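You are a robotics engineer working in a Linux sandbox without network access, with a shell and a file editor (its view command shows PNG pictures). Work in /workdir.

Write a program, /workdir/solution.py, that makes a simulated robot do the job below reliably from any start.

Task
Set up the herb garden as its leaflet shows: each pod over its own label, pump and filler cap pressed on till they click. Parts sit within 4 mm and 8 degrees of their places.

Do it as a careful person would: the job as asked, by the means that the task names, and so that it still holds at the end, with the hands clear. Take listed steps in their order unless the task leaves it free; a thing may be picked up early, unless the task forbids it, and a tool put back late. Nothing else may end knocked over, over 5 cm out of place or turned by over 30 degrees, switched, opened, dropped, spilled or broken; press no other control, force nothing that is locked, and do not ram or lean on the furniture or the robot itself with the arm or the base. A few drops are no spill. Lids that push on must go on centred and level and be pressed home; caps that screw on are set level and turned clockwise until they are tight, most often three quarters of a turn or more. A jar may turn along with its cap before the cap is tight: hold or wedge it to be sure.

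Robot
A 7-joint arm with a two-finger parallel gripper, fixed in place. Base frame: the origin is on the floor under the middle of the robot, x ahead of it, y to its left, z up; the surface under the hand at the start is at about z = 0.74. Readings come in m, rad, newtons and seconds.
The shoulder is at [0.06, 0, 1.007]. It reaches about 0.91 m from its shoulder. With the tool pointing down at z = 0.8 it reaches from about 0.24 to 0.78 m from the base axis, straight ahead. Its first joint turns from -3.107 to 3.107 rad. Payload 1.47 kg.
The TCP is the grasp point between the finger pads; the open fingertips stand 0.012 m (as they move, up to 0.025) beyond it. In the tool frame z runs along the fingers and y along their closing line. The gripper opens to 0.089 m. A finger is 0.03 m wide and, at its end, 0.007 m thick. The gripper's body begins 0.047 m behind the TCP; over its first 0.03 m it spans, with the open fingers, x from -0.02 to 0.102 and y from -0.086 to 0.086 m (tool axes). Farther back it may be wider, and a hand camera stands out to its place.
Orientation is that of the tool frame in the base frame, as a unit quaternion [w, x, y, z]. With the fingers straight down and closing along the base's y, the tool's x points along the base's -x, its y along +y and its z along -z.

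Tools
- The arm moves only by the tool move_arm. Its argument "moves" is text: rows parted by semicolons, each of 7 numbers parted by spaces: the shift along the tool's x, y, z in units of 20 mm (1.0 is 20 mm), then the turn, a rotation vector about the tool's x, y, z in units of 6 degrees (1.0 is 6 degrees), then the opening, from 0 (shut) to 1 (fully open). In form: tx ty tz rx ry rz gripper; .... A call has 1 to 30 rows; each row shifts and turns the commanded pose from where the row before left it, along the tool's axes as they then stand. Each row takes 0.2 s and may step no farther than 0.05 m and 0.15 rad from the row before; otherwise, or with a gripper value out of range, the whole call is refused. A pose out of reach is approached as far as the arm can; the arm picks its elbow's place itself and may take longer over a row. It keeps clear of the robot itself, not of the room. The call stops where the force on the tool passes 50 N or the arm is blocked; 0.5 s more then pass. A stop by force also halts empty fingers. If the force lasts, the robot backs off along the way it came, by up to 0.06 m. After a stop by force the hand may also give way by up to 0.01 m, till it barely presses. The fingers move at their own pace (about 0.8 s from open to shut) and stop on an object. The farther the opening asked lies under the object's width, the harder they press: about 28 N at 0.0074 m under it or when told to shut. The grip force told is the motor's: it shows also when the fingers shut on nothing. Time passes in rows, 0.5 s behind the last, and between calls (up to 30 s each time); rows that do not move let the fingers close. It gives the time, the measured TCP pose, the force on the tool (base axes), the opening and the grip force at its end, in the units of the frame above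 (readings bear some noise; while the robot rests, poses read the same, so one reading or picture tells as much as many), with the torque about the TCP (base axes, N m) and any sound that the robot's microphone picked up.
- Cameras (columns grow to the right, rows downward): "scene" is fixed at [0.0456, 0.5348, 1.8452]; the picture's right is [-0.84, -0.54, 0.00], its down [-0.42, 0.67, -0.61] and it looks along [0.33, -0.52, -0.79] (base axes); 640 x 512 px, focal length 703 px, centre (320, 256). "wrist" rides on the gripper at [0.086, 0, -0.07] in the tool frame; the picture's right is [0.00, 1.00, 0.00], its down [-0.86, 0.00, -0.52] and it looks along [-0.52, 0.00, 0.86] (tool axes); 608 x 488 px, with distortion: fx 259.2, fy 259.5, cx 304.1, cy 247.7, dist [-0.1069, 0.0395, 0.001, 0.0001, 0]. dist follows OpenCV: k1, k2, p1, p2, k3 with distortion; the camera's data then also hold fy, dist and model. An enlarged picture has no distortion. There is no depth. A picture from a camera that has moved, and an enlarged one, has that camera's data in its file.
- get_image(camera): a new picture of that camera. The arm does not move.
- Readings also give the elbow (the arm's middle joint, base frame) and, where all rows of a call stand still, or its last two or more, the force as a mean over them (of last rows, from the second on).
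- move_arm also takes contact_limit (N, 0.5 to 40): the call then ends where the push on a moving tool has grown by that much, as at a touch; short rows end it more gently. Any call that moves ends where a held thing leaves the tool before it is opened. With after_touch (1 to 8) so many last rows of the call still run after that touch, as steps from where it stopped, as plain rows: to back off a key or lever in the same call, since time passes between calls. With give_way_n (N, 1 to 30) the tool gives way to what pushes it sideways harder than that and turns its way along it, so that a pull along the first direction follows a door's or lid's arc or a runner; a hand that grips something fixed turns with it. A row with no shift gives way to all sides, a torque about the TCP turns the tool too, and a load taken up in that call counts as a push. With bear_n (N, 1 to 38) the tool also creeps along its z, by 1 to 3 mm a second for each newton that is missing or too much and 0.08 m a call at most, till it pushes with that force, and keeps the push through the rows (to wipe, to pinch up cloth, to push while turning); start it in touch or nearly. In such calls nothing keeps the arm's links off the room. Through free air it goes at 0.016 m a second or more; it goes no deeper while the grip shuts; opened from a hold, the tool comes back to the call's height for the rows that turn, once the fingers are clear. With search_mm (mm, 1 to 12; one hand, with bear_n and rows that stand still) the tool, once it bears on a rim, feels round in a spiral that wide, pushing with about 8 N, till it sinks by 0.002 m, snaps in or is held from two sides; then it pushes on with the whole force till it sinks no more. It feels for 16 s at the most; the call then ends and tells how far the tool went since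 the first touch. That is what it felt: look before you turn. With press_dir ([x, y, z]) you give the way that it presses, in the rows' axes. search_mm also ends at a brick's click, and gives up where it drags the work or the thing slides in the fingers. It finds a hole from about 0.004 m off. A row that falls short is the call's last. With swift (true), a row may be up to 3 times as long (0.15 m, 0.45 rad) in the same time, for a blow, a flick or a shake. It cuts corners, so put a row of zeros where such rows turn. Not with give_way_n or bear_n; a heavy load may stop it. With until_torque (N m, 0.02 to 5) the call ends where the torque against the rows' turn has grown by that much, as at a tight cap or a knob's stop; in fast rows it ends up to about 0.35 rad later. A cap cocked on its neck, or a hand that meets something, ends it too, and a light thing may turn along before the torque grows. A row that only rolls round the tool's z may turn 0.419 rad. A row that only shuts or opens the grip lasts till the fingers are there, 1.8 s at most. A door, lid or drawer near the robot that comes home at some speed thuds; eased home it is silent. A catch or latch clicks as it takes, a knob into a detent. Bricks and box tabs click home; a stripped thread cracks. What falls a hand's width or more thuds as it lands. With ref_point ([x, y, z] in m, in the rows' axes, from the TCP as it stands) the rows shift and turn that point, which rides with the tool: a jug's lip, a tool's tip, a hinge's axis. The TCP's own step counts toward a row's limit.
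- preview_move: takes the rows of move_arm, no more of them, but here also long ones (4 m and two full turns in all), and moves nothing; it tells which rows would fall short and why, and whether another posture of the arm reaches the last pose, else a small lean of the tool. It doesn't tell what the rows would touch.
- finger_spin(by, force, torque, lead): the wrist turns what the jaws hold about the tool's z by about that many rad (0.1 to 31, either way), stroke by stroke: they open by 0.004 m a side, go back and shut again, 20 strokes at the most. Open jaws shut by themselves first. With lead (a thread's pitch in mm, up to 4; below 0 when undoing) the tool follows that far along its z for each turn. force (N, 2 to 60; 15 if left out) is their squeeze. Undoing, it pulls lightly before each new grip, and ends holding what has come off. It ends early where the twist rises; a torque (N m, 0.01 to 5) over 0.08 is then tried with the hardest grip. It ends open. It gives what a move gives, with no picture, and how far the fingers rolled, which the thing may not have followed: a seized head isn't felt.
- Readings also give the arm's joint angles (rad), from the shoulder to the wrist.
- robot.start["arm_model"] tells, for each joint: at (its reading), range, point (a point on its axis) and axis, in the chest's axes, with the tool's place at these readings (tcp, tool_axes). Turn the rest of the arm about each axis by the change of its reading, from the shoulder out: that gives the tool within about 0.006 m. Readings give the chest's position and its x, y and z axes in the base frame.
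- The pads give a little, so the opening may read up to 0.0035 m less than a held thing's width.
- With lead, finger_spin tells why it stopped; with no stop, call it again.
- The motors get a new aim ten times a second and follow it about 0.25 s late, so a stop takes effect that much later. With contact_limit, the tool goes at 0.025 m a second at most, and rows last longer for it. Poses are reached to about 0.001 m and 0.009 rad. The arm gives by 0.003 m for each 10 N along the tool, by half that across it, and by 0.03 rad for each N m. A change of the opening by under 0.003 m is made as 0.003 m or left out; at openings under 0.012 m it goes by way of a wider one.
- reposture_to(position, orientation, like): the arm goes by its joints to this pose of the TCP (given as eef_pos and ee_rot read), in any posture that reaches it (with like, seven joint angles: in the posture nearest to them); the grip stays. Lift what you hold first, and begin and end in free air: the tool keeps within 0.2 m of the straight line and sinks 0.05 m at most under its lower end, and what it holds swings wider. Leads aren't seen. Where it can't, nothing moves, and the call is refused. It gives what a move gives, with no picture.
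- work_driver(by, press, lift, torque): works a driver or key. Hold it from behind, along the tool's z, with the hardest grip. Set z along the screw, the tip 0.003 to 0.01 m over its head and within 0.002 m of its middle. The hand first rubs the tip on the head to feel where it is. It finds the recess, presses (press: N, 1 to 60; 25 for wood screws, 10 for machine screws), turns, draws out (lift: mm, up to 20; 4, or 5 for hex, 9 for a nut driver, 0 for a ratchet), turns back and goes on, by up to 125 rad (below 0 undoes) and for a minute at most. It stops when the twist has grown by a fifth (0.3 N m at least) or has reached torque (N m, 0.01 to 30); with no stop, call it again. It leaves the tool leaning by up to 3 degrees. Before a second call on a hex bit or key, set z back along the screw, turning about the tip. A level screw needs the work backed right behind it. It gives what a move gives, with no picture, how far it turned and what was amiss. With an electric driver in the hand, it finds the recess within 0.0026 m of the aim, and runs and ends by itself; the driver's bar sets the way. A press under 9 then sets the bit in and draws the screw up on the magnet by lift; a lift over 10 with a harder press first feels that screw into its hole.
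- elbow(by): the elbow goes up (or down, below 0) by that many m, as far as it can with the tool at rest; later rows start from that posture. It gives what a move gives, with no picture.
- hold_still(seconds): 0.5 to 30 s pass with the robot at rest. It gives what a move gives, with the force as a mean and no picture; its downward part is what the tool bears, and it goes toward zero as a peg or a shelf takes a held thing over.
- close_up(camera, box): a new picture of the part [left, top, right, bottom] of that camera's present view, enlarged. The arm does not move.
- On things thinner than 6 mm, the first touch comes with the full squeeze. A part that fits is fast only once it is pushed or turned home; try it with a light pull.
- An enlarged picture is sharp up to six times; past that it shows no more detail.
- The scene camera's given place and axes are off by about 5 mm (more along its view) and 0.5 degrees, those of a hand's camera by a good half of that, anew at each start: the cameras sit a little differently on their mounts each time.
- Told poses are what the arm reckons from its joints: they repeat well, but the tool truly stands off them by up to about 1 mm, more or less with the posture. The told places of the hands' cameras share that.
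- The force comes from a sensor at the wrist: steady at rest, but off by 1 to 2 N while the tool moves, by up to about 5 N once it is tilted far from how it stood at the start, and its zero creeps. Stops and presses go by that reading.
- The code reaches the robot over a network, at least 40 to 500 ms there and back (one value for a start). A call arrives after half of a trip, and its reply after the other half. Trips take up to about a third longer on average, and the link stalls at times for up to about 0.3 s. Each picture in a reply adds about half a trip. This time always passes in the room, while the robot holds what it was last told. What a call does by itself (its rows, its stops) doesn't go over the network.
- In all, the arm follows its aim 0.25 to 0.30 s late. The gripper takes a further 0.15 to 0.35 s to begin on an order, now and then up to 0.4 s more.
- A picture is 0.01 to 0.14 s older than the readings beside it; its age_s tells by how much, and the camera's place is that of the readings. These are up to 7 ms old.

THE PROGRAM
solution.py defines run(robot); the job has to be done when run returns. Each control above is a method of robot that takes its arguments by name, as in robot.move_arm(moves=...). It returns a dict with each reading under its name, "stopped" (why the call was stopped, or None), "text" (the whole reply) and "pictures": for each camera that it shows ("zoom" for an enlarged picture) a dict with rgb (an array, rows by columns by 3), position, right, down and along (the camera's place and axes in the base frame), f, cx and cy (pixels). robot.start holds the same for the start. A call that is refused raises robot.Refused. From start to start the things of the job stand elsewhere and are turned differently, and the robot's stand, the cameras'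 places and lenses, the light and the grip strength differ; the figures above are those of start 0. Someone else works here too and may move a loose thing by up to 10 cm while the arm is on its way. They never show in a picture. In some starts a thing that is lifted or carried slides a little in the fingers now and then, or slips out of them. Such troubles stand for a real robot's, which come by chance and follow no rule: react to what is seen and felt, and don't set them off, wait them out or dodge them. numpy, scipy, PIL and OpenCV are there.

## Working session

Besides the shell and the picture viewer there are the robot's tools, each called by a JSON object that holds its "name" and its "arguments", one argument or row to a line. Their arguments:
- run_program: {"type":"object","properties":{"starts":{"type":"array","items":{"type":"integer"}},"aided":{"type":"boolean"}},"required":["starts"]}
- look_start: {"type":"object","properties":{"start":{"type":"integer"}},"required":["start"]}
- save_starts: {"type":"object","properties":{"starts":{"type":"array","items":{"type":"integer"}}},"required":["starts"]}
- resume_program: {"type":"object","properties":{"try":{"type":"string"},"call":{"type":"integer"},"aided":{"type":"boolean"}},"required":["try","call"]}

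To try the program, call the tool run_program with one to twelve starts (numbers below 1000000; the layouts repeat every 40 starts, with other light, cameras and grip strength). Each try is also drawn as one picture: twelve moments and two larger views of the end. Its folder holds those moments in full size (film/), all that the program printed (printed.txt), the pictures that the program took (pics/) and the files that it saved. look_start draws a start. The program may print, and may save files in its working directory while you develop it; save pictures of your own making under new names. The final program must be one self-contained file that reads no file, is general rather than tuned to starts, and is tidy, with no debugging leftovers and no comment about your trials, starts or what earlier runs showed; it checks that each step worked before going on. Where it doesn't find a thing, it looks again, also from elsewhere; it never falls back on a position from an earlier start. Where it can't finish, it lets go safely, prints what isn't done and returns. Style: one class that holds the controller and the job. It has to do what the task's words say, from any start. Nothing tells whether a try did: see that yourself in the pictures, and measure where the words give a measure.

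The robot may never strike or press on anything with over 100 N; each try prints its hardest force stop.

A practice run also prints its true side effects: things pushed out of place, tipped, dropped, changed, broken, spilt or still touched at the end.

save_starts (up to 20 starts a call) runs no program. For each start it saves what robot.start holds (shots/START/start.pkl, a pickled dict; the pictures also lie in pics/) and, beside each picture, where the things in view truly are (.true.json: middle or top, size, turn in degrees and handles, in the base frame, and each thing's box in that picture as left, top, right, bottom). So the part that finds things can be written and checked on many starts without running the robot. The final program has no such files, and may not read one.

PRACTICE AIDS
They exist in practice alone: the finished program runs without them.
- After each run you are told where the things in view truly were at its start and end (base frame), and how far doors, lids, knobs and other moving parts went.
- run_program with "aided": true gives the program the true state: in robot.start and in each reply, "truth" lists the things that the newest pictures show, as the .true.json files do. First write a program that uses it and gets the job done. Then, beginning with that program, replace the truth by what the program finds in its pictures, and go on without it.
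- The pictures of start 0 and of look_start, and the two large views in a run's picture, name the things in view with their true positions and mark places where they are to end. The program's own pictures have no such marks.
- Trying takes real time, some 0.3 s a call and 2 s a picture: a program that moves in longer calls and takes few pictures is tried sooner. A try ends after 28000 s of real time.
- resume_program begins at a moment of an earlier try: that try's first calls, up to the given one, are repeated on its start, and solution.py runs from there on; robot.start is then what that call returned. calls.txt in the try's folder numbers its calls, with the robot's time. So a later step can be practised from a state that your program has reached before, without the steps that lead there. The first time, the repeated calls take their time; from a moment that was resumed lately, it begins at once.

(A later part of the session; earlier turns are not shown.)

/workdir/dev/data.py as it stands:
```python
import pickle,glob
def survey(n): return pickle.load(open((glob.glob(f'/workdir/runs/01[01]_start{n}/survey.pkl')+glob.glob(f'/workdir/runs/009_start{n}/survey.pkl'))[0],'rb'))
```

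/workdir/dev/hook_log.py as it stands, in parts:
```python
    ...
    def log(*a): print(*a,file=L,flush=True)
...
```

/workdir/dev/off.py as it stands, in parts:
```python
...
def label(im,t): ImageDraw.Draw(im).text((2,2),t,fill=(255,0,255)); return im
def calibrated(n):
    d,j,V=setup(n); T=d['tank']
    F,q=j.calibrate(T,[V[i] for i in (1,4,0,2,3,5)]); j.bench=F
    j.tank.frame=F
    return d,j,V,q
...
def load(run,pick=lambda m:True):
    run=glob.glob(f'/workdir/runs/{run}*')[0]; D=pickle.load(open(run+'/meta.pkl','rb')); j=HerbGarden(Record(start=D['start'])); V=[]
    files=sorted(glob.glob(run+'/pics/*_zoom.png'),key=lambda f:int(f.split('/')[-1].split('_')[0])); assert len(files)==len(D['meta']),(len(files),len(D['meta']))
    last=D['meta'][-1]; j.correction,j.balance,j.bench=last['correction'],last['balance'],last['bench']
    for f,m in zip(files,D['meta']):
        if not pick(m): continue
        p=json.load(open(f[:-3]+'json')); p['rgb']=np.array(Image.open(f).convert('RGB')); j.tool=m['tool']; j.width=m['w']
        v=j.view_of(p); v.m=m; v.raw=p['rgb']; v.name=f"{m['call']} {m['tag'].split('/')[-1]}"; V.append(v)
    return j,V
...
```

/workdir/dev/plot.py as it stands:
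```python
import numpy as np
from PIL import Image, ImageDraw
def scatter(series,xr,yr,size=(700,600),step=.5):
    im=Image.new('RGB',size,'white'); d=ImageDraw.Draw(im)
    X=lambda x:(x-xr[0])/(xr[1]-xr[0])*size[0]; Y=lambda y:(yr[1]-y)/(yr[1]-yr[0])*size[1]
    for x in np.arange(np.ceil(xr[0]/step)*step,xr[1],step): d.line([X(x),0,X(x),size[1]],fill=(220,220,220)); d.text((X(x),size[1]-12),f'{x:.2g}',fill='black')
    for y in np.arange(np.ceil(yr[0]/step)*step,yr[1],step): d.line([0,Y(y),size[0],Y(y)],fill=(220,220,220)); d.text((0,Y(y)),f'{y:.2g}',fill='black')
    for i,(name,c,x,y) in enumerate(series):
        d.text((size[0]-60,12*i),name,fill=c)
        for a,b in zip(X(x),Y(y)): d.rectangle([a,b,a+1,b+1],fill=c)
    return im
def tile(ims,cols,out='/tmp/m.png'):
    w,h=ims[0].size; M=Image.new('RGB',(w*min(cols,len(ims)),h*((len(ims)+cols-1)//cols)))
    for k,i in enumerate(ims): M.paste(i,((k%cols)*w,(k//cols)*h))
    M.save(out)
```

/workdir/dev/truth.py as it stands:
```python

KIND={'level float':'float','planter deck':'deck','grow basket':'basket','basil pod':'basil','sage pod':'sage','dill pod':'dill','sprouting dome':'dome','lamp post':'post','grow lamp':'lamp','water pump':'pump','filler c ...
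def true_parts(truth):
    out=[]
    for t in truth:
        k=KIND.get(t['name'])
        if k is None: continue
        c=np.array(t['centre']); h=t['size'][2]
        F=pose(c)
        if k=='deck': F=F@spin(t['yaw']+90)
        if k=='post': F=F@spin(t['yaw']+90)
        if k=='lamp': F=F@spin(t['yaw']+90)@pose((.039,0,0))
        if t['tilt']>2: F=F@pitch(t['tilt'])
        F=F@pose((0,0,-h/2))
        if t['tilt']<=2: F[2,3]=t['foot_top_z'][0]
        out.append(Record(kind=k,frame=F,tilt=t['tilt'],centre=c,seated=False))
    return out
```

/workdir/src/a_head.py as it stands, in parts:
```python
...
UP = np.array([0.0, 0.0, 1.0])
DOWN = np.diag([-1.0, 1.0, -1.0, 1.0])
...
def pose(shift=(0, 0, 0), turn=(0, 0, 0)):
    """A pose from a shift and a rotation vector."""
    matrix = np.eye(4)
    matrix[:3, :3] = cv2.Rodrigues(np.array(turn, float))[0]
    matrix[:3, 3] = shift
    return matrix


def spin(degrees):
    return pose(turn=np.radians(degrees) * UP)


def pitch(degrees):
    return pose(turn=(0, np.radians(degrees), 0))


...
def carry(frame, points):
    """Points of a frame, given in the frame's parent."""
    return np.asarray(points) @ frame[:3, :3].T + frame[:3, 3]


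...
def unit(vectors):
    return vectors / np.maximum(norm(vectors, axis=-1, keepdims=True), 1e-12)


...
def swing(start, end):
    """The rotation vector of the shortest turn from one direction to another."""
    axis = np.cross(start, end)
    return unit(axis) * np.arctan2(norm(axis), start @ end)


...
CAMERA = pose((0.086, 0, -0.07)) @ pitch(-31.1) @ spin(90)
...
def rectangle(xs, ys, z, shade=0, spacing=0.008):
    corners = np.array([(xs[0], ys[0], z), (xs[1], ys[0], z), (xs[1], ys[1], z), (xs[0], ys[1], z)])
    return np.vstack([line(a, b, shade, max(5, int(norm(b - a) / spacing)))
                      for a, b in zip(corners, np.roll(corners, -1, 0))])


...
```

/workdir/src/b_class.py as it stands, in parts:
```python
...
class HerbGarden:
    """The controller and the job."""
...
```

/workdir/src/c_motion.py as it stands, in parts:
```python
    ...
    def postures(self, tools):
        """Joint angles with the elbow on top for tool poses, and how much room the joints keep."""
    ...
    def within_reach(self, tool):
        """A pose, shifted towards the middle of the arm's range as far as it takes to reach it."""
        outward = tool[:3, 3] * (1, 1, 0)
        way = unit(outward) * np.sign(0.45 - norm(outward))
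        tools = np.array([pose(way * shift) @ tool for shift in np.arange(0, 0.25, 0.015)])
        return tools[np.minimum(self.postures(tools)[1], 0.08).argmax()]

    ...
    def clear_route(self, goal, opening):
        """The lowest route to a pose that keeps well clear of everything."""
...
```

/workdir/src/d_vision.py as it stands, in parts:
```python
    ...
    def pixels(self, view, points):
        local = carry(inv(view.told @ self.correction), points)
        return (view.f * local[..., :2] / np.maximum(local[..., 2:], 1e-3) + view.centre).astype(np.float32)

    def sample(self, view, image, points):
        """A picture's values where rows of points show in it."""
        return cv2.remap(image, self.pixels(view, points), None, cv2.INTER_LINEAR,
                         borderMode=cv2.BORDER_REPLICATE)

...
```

{"name": "run_program", "arguments": {
  "starts": [3,1,13,10],
  "aided": true
}}

```text
start 3: the program ran to its end; ended at 1367 s after 567 calls; force stops 0; side effects: none; picture: runs/017_start3/film.png
truly, at the start (base frame, m): level float middle [0.405, -0.641, 0.749], turned -179.0 degrees; planter deck middle [0.383, -0.22, 0.761], turned -90.0 degrees; grow basket middle [0.513, -0.009, 0.773], turned 130.0 degrees; basil pod middle [0.674, 0.113, 0.775], turned -173.0 degrees; sprouting dome middle [0.323, 0.015, 0.764], turned 145.0 degrees; grow basket middle [0.364, 0.1, 0.773], turned 46.0 degrees; sage pod middle [0.725, 0.06, 0.754], turned 89.0 degrees; sprouting dome middle [0.416, 0.005, 0.764], turned 124.0 degrees; grow basket middle [0.53, 0.078, 0.773], turned -117.0 degrees; dill pod middle [0.719, -0.181, 0.766], turned -72.0 degrees; sprouting dome middle [0.615, 0.028, 0.764], turned -5.0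 degrees; lamp post middle [0.458, -0.42, 0.843], turned -90.0 degrees; grow lamp middle [0.568, -0.489, 0.762], turned 0.0 degrees; water pump middle [0.367, -0.44, 0.766], turned 22.0 degrees; filler cap middle [0.332, -0.503, 0.756], turned -78.0 degrees; garden kit board middle [0.498, -0.22, 0.756], turned -90.0 degrees
truly, at the end (base frame, m): level float middle [0.585, -0.336, 0.795], turned 150.0 degrees; planter deck middle [0.558, -0.219, 0.813], turned -90.0 degrees; grow basket middle [0.557, -0.124, 0.793], turned 116.0 degrees; basil pod middle [0.557, -0.124, 0.799], turned 155.0 degrees; sprouting dome middle [0.558, -0.265, 0.825], turned -46.0 degrees; grow basket middle [0.559, -0.264, 0.793], turned 121.0 degrees; sage pod middle [0.557, -0.194, 0.799], turned 0.0 degrees; sprouting dome middle [0.558, -0.194, 0.825], turned -102.0 degrees; grow basket middle [0.558, -0.194, 0.793], turned -149.0 degrees; dill pod middle [0.559, -0.264, 0.799], turned 164.0 degrees; sprouting dome middle [0.559, -0.124, 0.825], turned -4.0 degrees; lamp post middle [0.629, -0.22, 0.865], turned 90.0 degrees; grow lamp middle [0.589, -0.22, 0.951], turned -90.0 degrees; filler cap middle [0.538, -0.331, 0.814], turned 57.0 degrees; planter tank middle [0.575, -0.22, 0.778], turned -90.0 degrees; garden kit board middle [0.498, -0.22, 0.756], turned -90.0 degrees
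Looking again: the pump is not where it was.
Looking again: the hand met something by the dill.
Looking again: the hand met something by the dill.
Looking again: the hand met something by the dill.
Looking again: the hand met something by the dill.
The herb garden is set up.

start 1: the program ran to its end; ended at 1146 s after 495 calls; force stops 0; side effects: none; picture: runs/017_start1/film.png
truly, at the start (base frame, m): level float middle [0.366, -0.516, 0.787], turned 25.0 degrees; planter deck middle [0.317, -0.154, 0.761], turned 89.0 degrees; grow basket middle [0.214, 0.165, 0.773], turned -71.0 degrees; basil pod middle [0.528, 0.098, 0.775], turned -90.0 degrees; sprouting dome middle [0.213, 0.016, 0.764], turned 155.0 degrees; grow basket middle [0.632, 0.188, 0.761], turned 78.0 degrees; sage pod middle [0.439, 0.017, 0.775], turned 40.0 degrees; sprouting dome middle [0.34, 0.045, 0.764], turned -77.0 degrees; grow basket middle [0.47, 0.13, 0.773], turned -90.0 degrees; dill pod middle [0.577, 0.022, 0.775], turned -79.0 degrees; sprouting dome middle [0.35, 0.138, 0.764], turned 95.0 degrees; lamp post middle [0.358, -0.37, 0.843], turned -90.0 degrees; grow lamp middle [0.511, -0.479, 0.762], turned -48.0 degrees; water pump middle [0.228, -0.361, 0.766], turned 24.0 degrees; filler cap middle [0.297, -0.398, 0.756], turned -136.0 degrees; planter tank middle [0.475, -0.17, 0.778], turned -90.0 degrees
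truly, at the end (base frame, m): level float middle [0.484, -0.286, 0.795], turned -67.0 degrees; planter deck middle [0.457, -0.169, 0.813], turned -90.0 degrees; grow basket middle [0.458, -0.143, 0.793], turned -120.0 degrees; basil pod middle [0.457, -0.073, 0.799], turned 31.0 degrees; sprouting dome middle [0.457, -0.143, 0.825], turned 55.0 degrees; grow basket middle [0.457, -0.215, 0.793], turned 136.0 degrees; sage pod middle [0.457, -0.143, 0.799], turned -21.0 degrees; sprouting dome middle [0.457, -0.073, 0.825], turned -1.0 degrees; grow basket middle [0.458, -0.073, 0.793], turned 166.0 degrees; dill pod middle [0.457, -0.214, 0.799], turned -164.0 degrees; sprouting dome middle [0.457, -0.215, 0.825], turned 35.0 degrees; lamp post middle [0.529, -0.17, 0.865], turned 0.0 degrees; grow lamp middle [0.489, -0.17, 0.951], turned -90.0 degrees; filler cap middle [0.437, -0.281, 0.814], turned 43.0 degrees; planter tank middle [0.476, -0.17, 0.778], turned -90.0 degrees; garden kit board middle [0.398, -0.17, 0.756], turned -90.0 degrees
Looking again: the fingers missed the deck.
Looking again: no basket is to be seen.
Looking again: no basket is to be seen.
The herb garden is set up.

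start 13: the program ran to its end; ended at 1410 s after 574 calls; force stops 0; side effects: none; picture: runs/017_start13/film.png
truly, at the start (base frame, m): level float middle [0.217, -0.493, 0.749], turned 0.0 degrees; planter deck middle [0.283, -0.07, 0.761], turned -90.0 degrees; grow basket middle [0.229, 0.204, 0.773], turned 95.0 degrees; basil pod middle [0.369, -0.047, 0.775], turned -17.0 degrees; sprouting dome middle [0.229, 0.126, 0.764], turned 135.0 degrees; grow basket middle [0.353, 0.25, 0.773], turned -90.0 degrees; sage pod middle [0.614, 0.147, 0.758], turned -42.0 degrees; sprouting dome middle [0.377, 0.18, 0.764], turned 158.0 degrees; grow basket middle [0.472, 0.208, 0.773], turned 97.0 degrees; dill pod middle [0.428, 0.11, 0.775], turned 169.0 degrees; sprouting dome middle [0.596, 0.247, 0.762], turned -31.0 degrees; lamp post middle [0.358, -0.27, 0.843], turned -90.0 degrees; grow lamp middle [0.502, -0.355, 0.762], turned 99.0 degrees; water pump middle [0.285, -0.252, 0.766], turned -135.0 degrees; filler cap middle [0.27, -0.402, 0.756], turned -124.0 degrees; planter tank middle [0.475, -0.07, 0.778], turned -90.0 degrees
truly, at the end (base frame, m): level float middle [0.482, -0.186, 0.795], turned 45.0 degrees; planter deck middle [0.458, -0.07, 0.813], turned -91.0 degrees; grow basket middle [0.457, -0.114, 0.793], turned -75.0 degrees; basil pod middle [0.459, 0.026, 0.799], turned -19.0 degrees; sprouting dome middle [0.458, -0.045, 0.825], turned 149.0 degrees; grow basket middle [0.458, -0.044, 0.793], turned 74.0 degrees; sage pod middle [0.458, -0.044, 0.799], turned -95.0 degrees; sprouting dome middle [0.459, 0.025, 0.825], turned 66.0 degrees; grow basket middle [0.459, 0.026, 0.793], turned -84.0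 degrees; dill pod middle [0.457, -0.113, 0.799], turned 97.0 degrees; sprouting dome middle [0.458, -0.114, 0.825], turned 104.0 degrees; lamp post middle [0.528, -0.071, 0.865], turned 89.0 degrees; grow lamp middle [0.488, -0.071, 0.951], turned -91.0 degrees; filler cap middle [0.436, -0.181, 0.814], turned -34.0 degrees; planter tank middle [0.475, -0.07, 0.778], turned -91.0 degrees; garden kit board middle [0.398, -0.07, 0.756], turned -90.0 degrees
Looking again: the hand met something by the float.
Looking again: the hand met something by the float.
Looking again: the hand met something by the float.
Looking again: the hand met something by the float.
Looking again: the hand met something by the float.
Looking again: the arm did not get there (stopped in row 14: the held thing left the tool; the commanded pose is now the measured one).
The herb garden is set up.

start 10: the program ran to its end; ended at 44 s after 26 calls; force stops 0; side effects: none; picture: runs/017_start10/film.png
truly, at the start (base frame, m): level float middle [0.331, -0.583, 0.787], turned 141.0 degrees; planter deck middle [0.383, -0.27, 0.761], turned -90.0 degrees; grow basket middle [0.355, 0.069, 0.773], turned 45.0 degrees; basil pod middle [0.707, -0.088, 0.767], turned 25.0 degrees; sprouting dome middle [0.385, -0.056, 0.764], turned -18.0 degrees; grow basket middle [0.453, 0.05, 0.773], turned -90.0 degrees; sage pod middle [0.712, -0.226, 0.767], turned 9.0 degrees; sprouting dome middle [0.463, -0.085, 0.764], turned 6.0 degrees; grow basket middle [0.548, -0.064, 0.773], turned 67.0 degrees; dill pod middle [0.551, 0.08, 0.775], turned -162.0 degrees; sprouting dome middle [0.696, -0.005, 0.762], turned 122.0 degrees; lamp post middle [0.458, -0.47, 0.843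], turned -90.0 degrees; grow lamp middle [0.614, -0.534, 0.762], turned 176.0 degrees; water pump middle [0.313, -0.477, 0.766], turned 135.0 degrees; filler cap middle [0.398, -0.539, 0.756], turned -107.0 degrees; garden kit board middle [0.498, -0.27, 0.756], turned -90.0 degrees
truly, at the end (base frame, m): level float middle [0.331, -0.583, 0.787], turned 141.0 degrees; planter deck middle [0.383, -0.27, 0.761], turned -90.0 degrees; grow basket middle [0.355, 0.069, 0.773], turned 45.0 degrees; basil pod middle [0.707, -0.088, 0.767], turned 25.0 degrees; sprouting dome middle [0.385, -0.056, 0.764], turned -18.0 degrees; grow basket middle [0.453, 0.05, 0.773], turned -90.0 degrees; sage pod middle [0.712, -0.226, 0.767], turned 9.0 degrees; sprouting dome middle [0.463, -0.085, 0.764], turned 6.0 degrees; grow basket middle [0.548, -0.064, 0.773], turned 67.0 degrees; dill pod middle [0.551, 0.08, 0.775], turned -162.0 degrees; sprouting dome middle [0.696, -0.005, 0.762], turned 122.0 degrees; lamp post middle [0.458, -0.47, 0.843], turned -90.0 degrees; grow lamp middle [0.614, -0.534, 0.762], turned 176.0 degrees; water pump middle [0.313, -0.477, 0.766], turned 135.0 degrees; filler cap middle [0.398, -0.539, 0.756], turned -107.0 degrees; planter tank middle [0.575, -0.27, 0.778], turned -90.0 degrees
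Stopped: the arm did not get there (out of reach). Not in place: post, deck, lamp, cap, float, basil, sage, dill, dome, dome, dome, basket, basket, basket, pump.
```

```bash
cd /workdir
cat > dev/lg.sh <<'E'
#!/bin/bash
# lg.sh run from to : compact log lines between two patterns
f=$(ls -d /workdir/runs/$1*|head -1)/log.txt
sed -n "/$2/,/$3/p" $f | awk '/find /{ if (split($3,a,"q")>1 && a[2]>=0.55 && $0 !~ /\/[1-9]/) next } {print}' | tr -s ' ' | cut -c1-140
E
chmod +x dev/lg.sh; for s in 3 1 13; do grep -E '^(==|end)' runs/017_start$s/log.txt | sed -n '1p;4p;$p'; done; dev/lg.sh 017_start3 calib '== deck'; dev/lg.sh 017_start3 '== sage' '== dome'
```

```text
== pump call 31 sim 57s real 73s cpu 23s
== basket call 152 sim 353s real 321s cpu 57s
end call 567 1393s
== pump call 31 sim 57s real 103s cpu 55s
== basket call 150 sim 368s real 369s cpu 108s
end call 495 1251s
== pump call 32 sim 67s real 87s cpu 32s
== basket call 265 sim 635s real 534s cpu 98s
end call 574 1374s
calib 0.94 [-0.6 0.5 -1.7] [ 0.16 0.11 -0.15] [ 0.5581 -0.2193 0.7481]
 find float q0.75 e[-0.1 6.7 15. ] t44.7/90
 find sage q0.81 e[ 0.5 0.5 -0.8] t84.7/86
 find dill q0.72 e[-0. 1. 0.3] t48.2/49
labels ['basil', 'sage', 'dill'] 73s
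== pump call 31 sim 57s real 73s cpu 23s
 !!SETBACK the pump is not where it was call 36
 find float q0.73 e[-0.1 6.3 13.7] t45.2/90
 find sage q0.82 e[ 0.3 0.4 -0.4] t84.5/86
 find dill q0.71 e[-0.1 1.1 0.1] t48.4/49
 inspect pump ['q0.73 s0.94'] e[ 0.5 -0.3 0.1] t0.2/0 call 63
 plan 0.0 (0.0, 0)
 took s 0.9 w 0.0296 18.0 call 68
 grip s 0.94 e[ 0.4 0.1 -0.2] t0.2/0 vs plan [ 0.3 0.1 -0.5] [-0.2 -0.4 0. ]
 owner s 0.74 e[-0.2 0. 0.1] t0.0/0 yaw0.0
 down to 2.0 F [-0.1 0.2 0.6]
 inspect pump ['q0.68 s0.89'] e[ 0. -0.1 0.4] t0.4/0 call 82
 owner s 0.89 e[-0.4 0.1 0.1] t0.0/0 yaw-0.1
 HEARD snap call 93
== float call 94 sim 202s real 184s cpu 33s
 inspect float ['q0.43 s0.61', 'q0.79 s0.88'] e[ 0.3 -0.2 0.5] t90.2/90 call 98
 plan inf False
 detour 7.3 (3.47, 0, 90)
 took s 0.88 w 0.0186 19.0 call 103
 inspect float ['q0.79 s0.93'] e[ 0.2 -0.3 0.6] t89.6/90 call 111
 plan 2.4 (0.97, 60)
 took s 0.88 w 0.0057 27.2 call 116
 grip s 0.88 e[ 0.5 -0.5 -0.2] t0.2/1 vs plan [-0.5 -0.1 0.2] [-0. -0.3 0. ]
 owner s 0.86 e[0.1 0.4 0.1] t0.0/0 yaw-0.1
 down to -0.2 F [0. 0. 0.7]
 inspect float ['q0.82 s0.89'] e[-0.4 0.3 -0.3] t0.2/0 call 132
 owner s 0.75 e[0.3 0.3 0.1] t0.0/0 yaw0.0
== deck call 132 sim 312s real 285s cpu 55s
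== sage call 233 sim 549s real 472s cpu 71s
 inspect sage ['q0.85 s0.95'] e[ 0.3 0. -0.4] t85.2/86 call 238
 plan inf False
 detour 6.5 (2.47, 5, 90)
 took s 0.87 w 0.0289 18.5 call 243
 inspect sage ['q0.74 s0.91'] e[-0.2 0.4 -0.7] t85.2/86 call 252
 plan 2.8 (0.59, 70)
 took s 0.87 w 0.0285 18.2 call 257
 grip s 0.82 e[-0.4 0.3 -0. ] t0.1/0 vs plan [ 0.3 0.3 -0. ] [-0.2 0.3 0.1]
 owner s 0.94 e[-0.4 0.9 0.1] t0.1/0
 down to 11.0 F [ 0.4 -0.1 0.1]
 inspect sage ['q0.53 s0.86'] e[-0.4 -0.1 0.6] t0.3/0 call 267
 owner s 0.93 e[-0.3 0.4 0.1] t0.1/0
== dill call 267 sim 668s real 634s cpu 135s
 inspect dill ['q0.65 s0.93'] e[-0.5 0.7 0.2] t48.4/49 call 271
 plan 3.9 (1.72, 12)
 !!SETBACK the hand met something by the dill call 274
 find dill q0.72 e[ 0.4 0.1 -0.3] t52.7/53
 inspect dill ['q0.64 s0.92'] e[-0.2 -0.5 0.3] t52.9/53 call 300
 plan 4.4 (2.09, 22)
 !!SETBACK the hand met something by the dill call 303
 find dill q0.72 e[0.2 0.4 0.4] t54.6/56
 inspect dill ['q0.60 s0.89'] e[ 0.1 -0.1 0.1] t56.0/56 call 329
 plan 4.5 (2.09, 19)
 !!SETBACK the hand met something by the dill call 332
 find dill q0.70 e[0.1 0.1 0.4] t57.8/59
 inspect dill ['q0.63 s0.92'] e[-0.2 -0.4 0.2] t58.8/59 call 358
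 plan 5.2 (2.09, 16)
 !!SETBACK the hand met something by the dill call 361
 find dill q0.70 e[0.4 1.1 0. ] t79.1/81
 inspect dill ['q0.72 s0.94'] e[-0. 0.6 0.6] t80.7/81 call 387
 plan inf False
 detour 6.7 (2.47, 9, 90)
 took s 0.93 w 0.0285 17.2 call 392
 inspect dill ['q0.79 s0.95'] e[-0. -0.2 -0.5] t85.4/86 call 401
 plan 2.8 (0.59, 70)
 took s 0.88 w 0.0285 18.2 call 406
 grip s 0.9 e[-0.3 -0.3 -0.1] t0.2/0 vs plan [-0.1 -0. 0.8] [ 0.4 0.2 -0.1]
 owner s 0.94 e[0.1 0.3 0. ] t0.1/0
 down to 9.9 F [0.2 0. 0.5]
 inspect dill ['q0.51 s0.88'] e[0.2 0.7 0.8] t0.4/0 call 416
 owner s 0.89 e[-0.1 0.1 0. ] t0.1/0
== dome call 416 sim 1056s real 1038s cpu 246s
```

```bash
cd /workdir; tail -4 runs/017_start10/calls.txt | cut -c1-260; sed -n '274,276p' runs/017_start3/calls.txt | cut -c1-400; grep 'find pump' runs/017_start3/log.txt | head -2; dev/lg.sh 017_start13 '== float' '== deck' | grep -v 'find [^f]'; dev/lg.sh 017_start1/ calib 'labels'; dev/lg.sh 017_start1/ '== deck' '== basil' | grep -v 'find [^bd]'
```

```text
23 39.7 s move_arm
24 41.4 s move_arm
25 42.7 s move_arm
26 44.1 s move_arm
274 698.0 s move_arm
275 699.1 s move_arm
276 704.6 s move_arm
  find pump q0.63 e[-0.3  0.4 -0.3] t0.1/0
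  find pump q0.66 e[ 0.2 -0.2 -1.2] t0.3/0
== float call 71 sim 169s real 168s cpu 35s
 inspect float ['q0.31 s0.43', 'q0.82 s0.91'] e[-0. -0.4 0.8] t89.2/90 call 75
 plan 5.9 (2.47, 1)
 !!SETBACK the hand met something by the float call 78
 find float q0.78 e[ 0.1 -0.6 -1.1] t89.5/90
 inspect float ['q0.82 s0.91'] e[ 0.5 -0.2 0.2] t89.9/90 call 105
 plan 6.0 (2.47, 0)
 !!SETBACK the hand met something by the float call 108
 find float q0.76 e[ 0. -0.7 -1. ] t89.6/90
 inspect float ['q0.80 s0.90'] e[ 0.2 -0.3 0.2] t89.6/90 call 134
 plan 6.0 (2.47, 0)
 !!SETBACK the hand met something by the float call 137
 find float q0.78 e[ 0.2 -0.4 -0.6] t89.6/90
 inspect float ['q0.83 s0.91'] e[ 0.3 -0.1 0.4] t89.9/90 call 164
 plan 6.0 (2.47, 0)
 !!SETBACK the hand met something by the float call 167
 find float q0.77 e[ 0. -0.6 -1. ] t89.7/90
 inspect float ['q0.82 s0.91'] e[ 0.5 -0.3 0.4] t89.9/90 call 194
 plan 6.0 (2.47, 0)
 !!SETBACK the hand met something by the float call 197
 find float q0.77 e[ 0.5 -0.1 0.4] t89.3/90
 inspect float ['q0.83 s0.92'] e[ 0.3 -0.3 0.5] t89.9/90 call 224
 plan 6.0 (1.72, 30)
 took s 0.94 w 0.0055 26.8 call 229
 grip s 0.83 e[ 0.1 0.2 -0.3] t0.3/0 vs plan [ 0.1 -0.3 0. ] [0.1 0.1 0.2]
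 owner s 0.85 e[ 1.2 0.4 -0.1] t0.0/0 yaw0.3
 down to 0.6 F [-1.7 2.2 0.2]
 inspect float ['q0.80 s0.88'] e[ 0.1 -0.6 -0.5] t0.2/0 call 241
 owner s 0.92 e[ 0.6 0.3 -0.1] t0.1/0 yaw0.4
== deck call 241 sim 581s real 489s cpu 96ssed: can't read /workdir/runs/017_start1/calls.txt/log.txt: Not a directory
sed: can't read /workdir/runs/017_start1/calls.txt/log.txt: Not a directory
```

```bash
cd /workdir; sed -i 's#^f=.*#f=/workdir/runs/$1/log.txt#' dev/lg.sh; sed -i "s#run=glob.glob(f'/workdir/runs/{run}\*')\[0\]#run=sorted(glob.glob(f'/workdir/runs/{run}*'),key=len)[0]#" dev/off.py
dev/lg.sh 017_start1 calib 'labels'; dev/lg.sh 017_start1 '== deck' '== basil' | grep -v 'find [^bd]' | grep -v -E 'owner|down to|took'
cat > /tmp/t12.py <<'E'
exec(open('/workdir/dev/off.py').read())
ims=[]
for run,calls in eval(sys.argv[1]):
    j,V=load(run,lambda m:m['call'] in calls)
    for v in V:
        ims.append(label(Image.fromarray(v.raw).resize((375,300)),run+' '+v.name)); print(v.name,(v.m['tool'][:3,3]-j.bench[:3,3]).round(3),v.m['tool'][:3,2].round(2),v.m['tool'][:3,0].round(2))
tile(ims,4)
E
python3 /tmp/t12.py "[('017_start3',[269,271,273,302]),('017_start13',[73,75,77,226])]"
```

```text
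calib 0.93 [ 2.3 1.4 -0.7] [0.21 0.08 0.26] [ 0.4576 -0.17 0.7479]
 find dill q0.47 e[-0.5 -0.4 0.6] t0.4/0
 find basket q0.40 NONE
labels ['basil', 'sage', 'dill'] 103s
== deck call 91 sim 212s real 217s cpu 60s
 inspect deck ['q0.99 s0.99'] e[-0.3 0. -0.3] t0.2/0 yaw-0.1 call 96
 plan 1.7 (0.6, 0)
 !!SETBACK the fingers missed the deck call 100
 find dill q0.47 e[-0.4 -0.5 0.5] t0.5/0
 find basket q0.40 NONE
 inspect deck ['q0.98 s0.98'] e[-0.6 0.2 -0.8] t0.2/0 yaw0.4 call 131
 plan 1.1 (0.0, 0)
 grip s 0.93 e[-0.4 0. -0.5] t0.1/0 yaw-0.0 vs plan [-0.1 -0.2 -0.9] [-0.1 -0. 0. ]
 inspect deck ['q0.93 s0.93'] e[-0.2 -0.4 -0.4] t1.2/0 yaw-0.2 call 150
== basket call 150 sim 368s real 369s cpu 108s
 inspect basket ['q0.75 s0.94'] e[-0.4 -0.2 0.2] t0.2/0 call 154
 plan 0.4 (0.0, 0)
 grip s 0.88 e[ 0. -1. -0.3] t0.3/0 vs plan [-0.4 -0.6 -0.1] [0.3 0.1 0. ]
 inspect basket ['q0.78 s0.92'] e[-0. -0.8 0.2] t0.6/0 call 170
== basket call 170 sim 414s real 406s cpu 111s
 inspect basket ['q0.72 s0.93'] e[-0.1 -0.1 0.3] t0.2/0 call 174
 plan 1.8 (0.0, 0)
 grip s 0.91 e[-0. 0.2 0.1] t0.3/0 vs plan [-0.1 -0.2 0.4] [0.2 0.4 0. ]
 inspect basket ['q0.76 s0.93'] e[-0.4 0.2 0.2] t0.1/0 call 190
== basket call 190 sim 459s real 442s cpu 115s
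 !!SETBACK no basket is to be seen call 190
 find dill q0.47 e[-0.4 -0.4 0.4] t0.4/0
 find basket q0.40 NONE
 !!SETBACK no basket is to be seen call 212
 find dill q0.46 e[-0.4 -0.4 0.6] t0.5/0
 find basket q0.42 e[-1.5 0.1 1.8] t57.6/75
 inspect basket ['q0.28 s0.48', 'q0.59 s0.92'] e[-0.8 0.3 0.2] t75.0/75 call 239
 plan 6.1 (2.02, 20)
 grip s 0.95 e[-0.1 -1.3 -0.2] t0.3/1 vs plan [ 0. -0.6 0.5] [-0.1 -0.1 -0.2]
 inspect basket ['q0.79 s0.95'] e[-0.6 -0.1 0.3] t0.9/0 call 254
== basil call 254 sim 647s real 727s cpu 212s
269 inspect [0.143 0.03  0.109] [-0.  0. -1.] [0.87 0.5  0.  ]
271 inspect [0.16 0.06 0.11] [ 0. -0. -1.] [ 0. -1.  0.]
273 take [0.173 0.039 0.102] [ 0.2  -0.   -0.98] [-0.98 -0.01 -0.2 ]
302 take [0.162 0.044 0.097] [ 0.37 -0.01 -0.93] [0.93 0.04 0.37]
73 inspect [-0.22  -0.403  0.122] [ 0.  0. -1.] [-1.  0. -0.]
75 inspect [-0.241 -0.424  0.123] [-0.    0.34 -0.94] [-0.   -0.94 -0.34]
77 take [-0.241 -0.465  0.072] [-0.   -0.02 -1.  ] [-0.   -1.    0.02]
226 take [-0.242 -0.479  0.066] [ 0.    0.5  -0.87] [-0.01 -0.87 -0.5 ]
```

View /tmp/m.png

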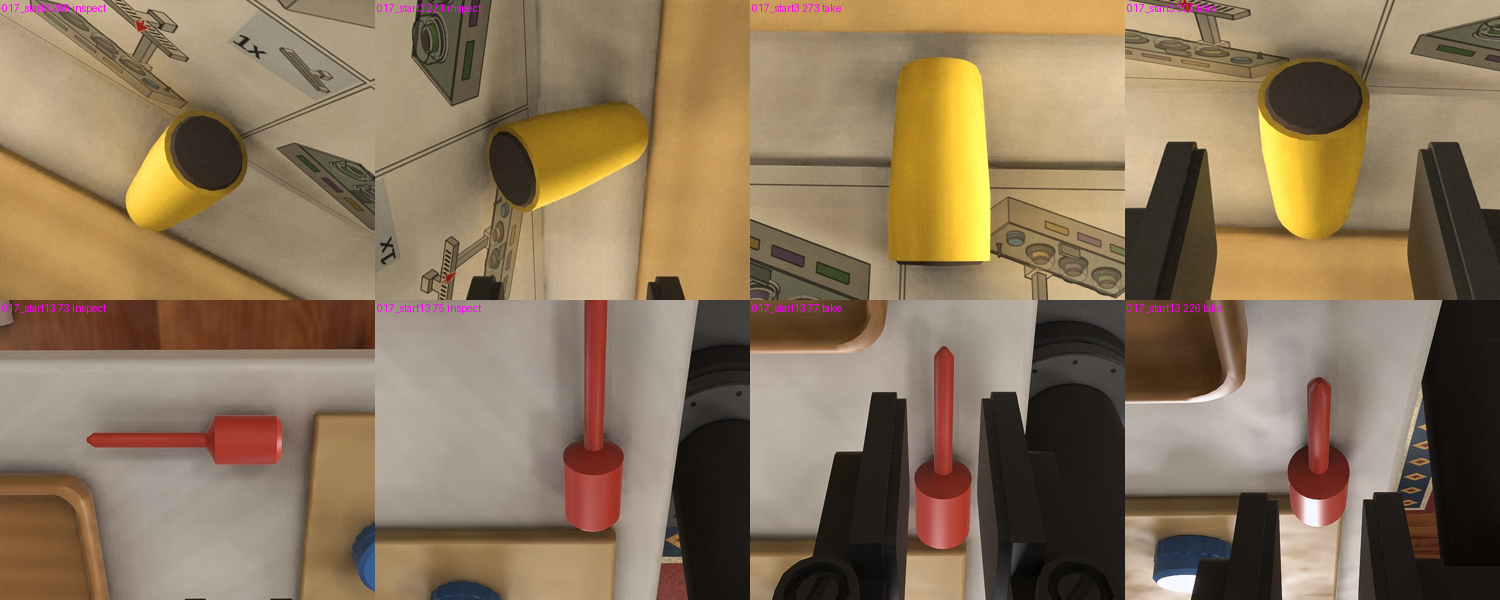

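```bash
cd /workdir; cat > /tmp/t13.py <<'E'
exec(open('/workdir/dev/off.py').read())
def plane(j,V):
    best=[]
    ys,hs=np.meshgrid(np.arange(-.16,.22,.001),np.arange(.005,.13,.001))
    for x0 in np.arange(.18,.21,.001):
        for t in np.arange(22,31,1.):
            G=carry(j.bench@pose((x0,0,-.008))@pitch(t),np.stack([ys*0,ys,hs],-1)); I=[];M=[]
            for v in V:
                p=j.pixels(v,G); m=((p>0)&(p<v.rgb.shape[1::-1])).all(-1)
                if m.mean()<.2: continue
                g=j.sample(v,v.g,G); I.append(g*m); M.append(m)
            s=sum(I); best.append((((s*s).sum()-sum((i*i).sum() for i in I))/sum((i*i).sum() for i in I),x0,t))
    return np.round(max(best),3)
for n in (3,1,13,15,5,9,7):
    d,j,V,q=calibrated(n)
    for v in V: g=np.log(v.rgb.mean(2)+20); v.g=g-cv2.GaussianBlur(g,(0,0),4)
    print(n,plane(j,V),flush=True)
j,V=load('017_start3',lambda m:m['tag'].endswith('sweep'))
for v in V: g=np.log(v.rgb.mean(2)+20); v.g=g-cv2.GaussianBlur(g,(0,0),4)
print('first',plane(j,V[:10]),'last',plane(j,V[-10:]))
D=pickle.load(open('/workdir/runs/017_start10/meta.pkl','rb')); j=HerbGarden(Record(start=D['start']))
for m in D['meta'][-3:]: print(m['call'],m['tool'][:3,3],m['tool'][:3,2],j.postures(m['tool'][None]))
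E
python3 /tmp/t13.py; tail -3 runs/017_start10/log.txt
```

```text
3 [ 0.564  0.18  23.   ]
1 [ 0.394  0.195 30.   ]
13 [ 0.634  0.18  30.   ]
15 [ 0.541  0.18  30.   ]
5 [ 0.629  0.18  30.   ]
9 [ 0.548  0.18  27.   ]
7 [ 0.519  0.186 30.   ]
first [ 1.215  0.18  25.   ] last [ 1.499  0.182 30.   ]
17 [ 0.5707 -0.1802  1.0466] [-0.18745612  0.31601706 -0.93005022] (array([[-0.44122814,  0.54701662,  0.        ,  1.04876496,  0.21607787,  1.85579228, -1.94770938]]), array([0.46876496]))
19 [ 0.521  -0.3032  1.0482] [-0.18987144  0.2798855  -0.9410701 ] (array([[-0.63765472,  0.65597416,  0.        ,  0.85647913,  0.12093745,  1.95359787, -2.15446925]]), array([0.27647913]))
21 [ 0.4579 -0.3899  1.0521] [-0.1960224   0.23136595 -0.95291396] (array([[-0.78710679,  0.68147726,  0.        ,  0.79689433,  0.02663917,  1.97024129, -2.32999741]]), array([0.21689433]))
  !!SETBACK the arm did not get there (out of reach) call 24
end call 26 32s
```

```bash
cd /workdir; sed -i 's/np.arange(.18,.21,.001)/np.arange(.15,.215,.002)/; s/np.arange(22,31,1.)/np.arange(20,42,2.)/; s/np.arange(-.16,.22,.001),np.arange(.005,.13,.001)/np.arange(-.16,.22,.0015),np.arange(.005,.13,.0015)/; s/for n in (3,1,13,15,5,9,7)/for n in (0,3,1,13,15,5,9,7,10,11)/' /tmp/t13.py; python3 /tmp/t13.py | head -11
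cat > /tmp/t14.py <<'E'
exec(open('/workdir/dev/off.py').read())
j,V=load('017_start3',lambda m:m['call']<32); ims=[]
for v in V[6:10]+V[11:13]:
    im=Image.fromarray(v.raw); dr=ImageDraw.Draw(im)
    for x in (.13,.17,.19):
        q=j.pixels(v,carry(j.bench,[(x,y,-.008 if x>.14 else 0) for y in np.arange(-.2,.26,.01)]))
        for a in q: dr.rectangle([a[0]-1,a[1]-1,a[0],a[1]],fill=(255,0,255))
    ims.append(im.resize((500,400)))
tile(ims,3)
E
python3 /tmp/t14.py
```

```text
0 [ 0.689  0.19  32.   ]
3 [ 0.707  0.17  32.   ]
1 [ 0.394  0.194 32.   ]
13 [ 0.65   0.178 32.   ]
15 [ 0.549  0.18  30.   ]
5 [ 0.631  0.18  32.   ]
9 [ 0.62   0.174 32.   ]
7 [ 0.523  0.186 30.   ]
10 [ 0.526  0.184 32.   ]
11 [ 0.604  0.186 38.   ]
first [ 1.827  0.17  30.   ] last [ 1.497  0.18  32.   ]
```

View /tmp/m.png

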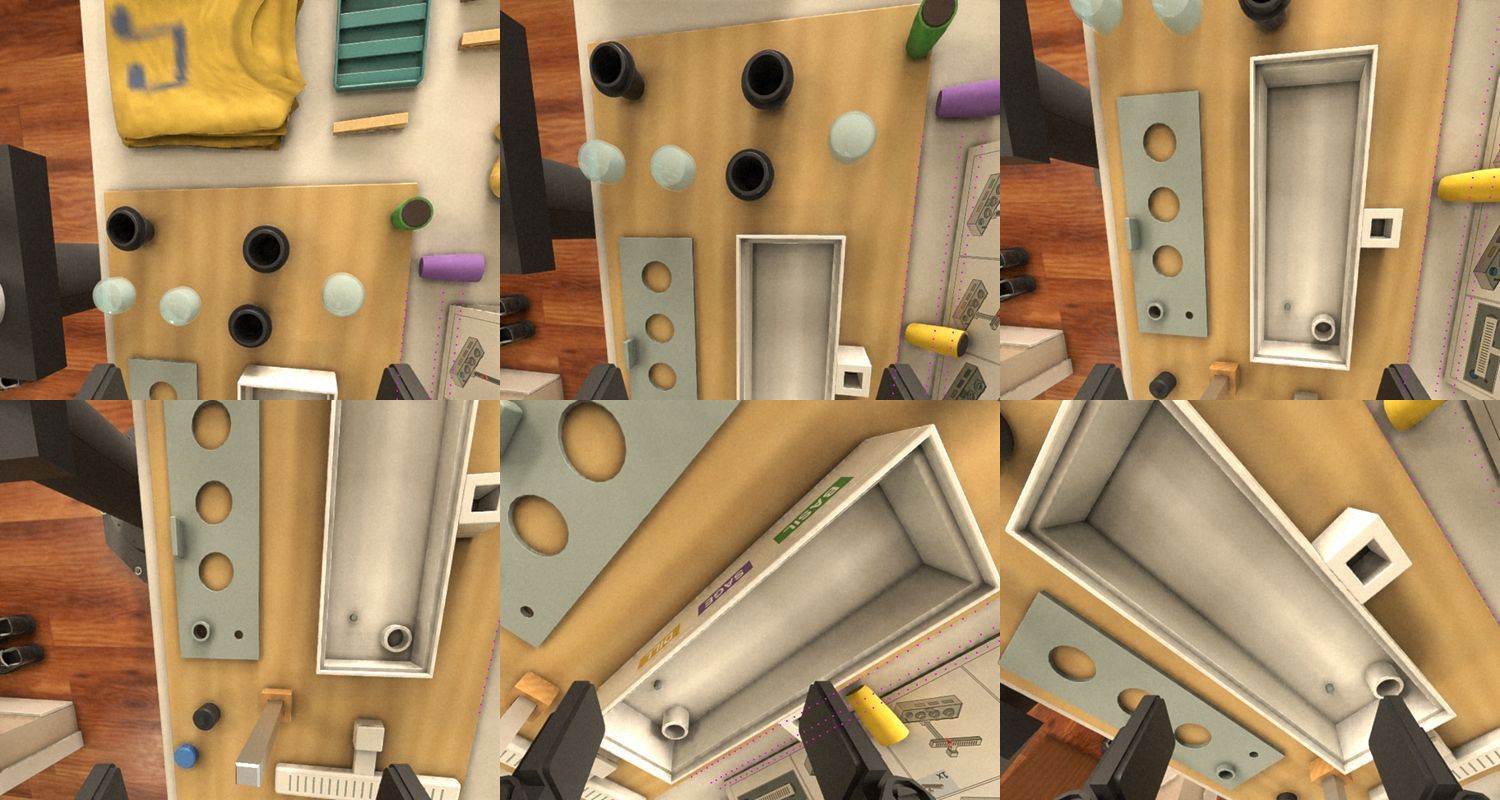

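```bash
cd /workdir; cat > /tmp/t15.py <<'E'
exec(open('/workdir/dev/off.py').read())
D=pickle.load(open('/workdir/runs/017_start10/meta.pkl','rb')); j=HerbGarden(Record(start=D['start'])); print(np.array(D['start']['arm_model']['range']).tolist())
m=D['meta'][-1]; j.tool=m['tool']; j.joints=j.postures(j.tool[None])[0][0]; j.bench=area=m['bench']; print(area[:3,3],len(D['meta']))
eye=(.03,-.3); aim=(-.05,-.33)
ray = unit(np.array([*aim, 0]) - (*eye, 0.39))
tool = area @ pose((*eye, 0.39), swing(-UP, ray)) @ spin(270) @ pitch(16) @ DOWN @ pose(-CAMERA[:3, 3])
g=j.within_reach(tool); print(g[:3,3],j.postures(g[None]))
R=np.array(j.clear_route(g,.0888)); q,room=j.postures(R); print(np.c_[R[:,:3,3],q,room].round(2))
E
python3 /tmp/t15.py; cat runs/017_start10/printed.txt | cut -c1-200
```

```text
[[-3.05433, 3.05433], [-2.02458, 2.05949], [-3.05433, 3.05433], [-0.05236, 3.15905], [-3.05433, 3.05433], [-1.65806, 3.10669], [-3.05433, 3.05433]]
[ 0.56  -0.27   0.748] 10
[ 0.57224984 -0.6400302   1.05387686] (array([[-0.88774428,  0.83755207,  0.        ,  0.75      , -0.02089001,  1.67007092, -2.43268966]]), array([-1.]))
[[ 0.46 -0.39  1.05 -0.79  0.69  0.    0.78  0.03  1.98 -2.33  0.2 ]
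 [ 0.46 -0.39  1.05 -0.79  0.69  0.    0.78  0.03  1.98 -2.33  0.2 ]
 [ 0.47 -0.43  1.05 -0.81  0.73  0.    0.75  0.02  1.95 -2.35 -1.  ]
 [ 0.49 -0.46  1.05 -0.82  0.73  0.    0.78  0.01  1.87 -2.37 -1.  ]
 [ 0.51 -0.5   1.05 -0.84  0.76  0.    0.76  0.    1.85 -2.38 -1.  ]
 [ 0.52 -0.53  1.05 -0.85  0.79  0.    0.75 -0.01  1.82 -2.4  -1.  ]
 [ 0.54 -0.57  1.05 -0.87  0.8   0.    0.75 -0.01  1.77 -2.41 -1.  ]
 [ 0.56 -0.6   1.05 -0.88  0.82  0.    0.75 -0.02  1.72 -2.42 -1.  ]
 [ 0.57 -0.64  1.05 -0.89  0.84  0.    0.75 -0.02  1.67 -2.43 -1.  ]
 [ 0.57 -0.64  1.05 -0.89  0.84  0.    0.75 -0.02  1.67 -2.43 -1.  ]
 [ 0.57 -0.64  1.05 -0.89  0.84  0.    0.75 -0.02  1.67 -2.43 -1.  ]]
Stopped: the arm did not get there (out of reach). Not in place: post, deck, lamp, cap, float, basil, sage, dill, dome, dome, dome, basket, basket, basket, pump.
```

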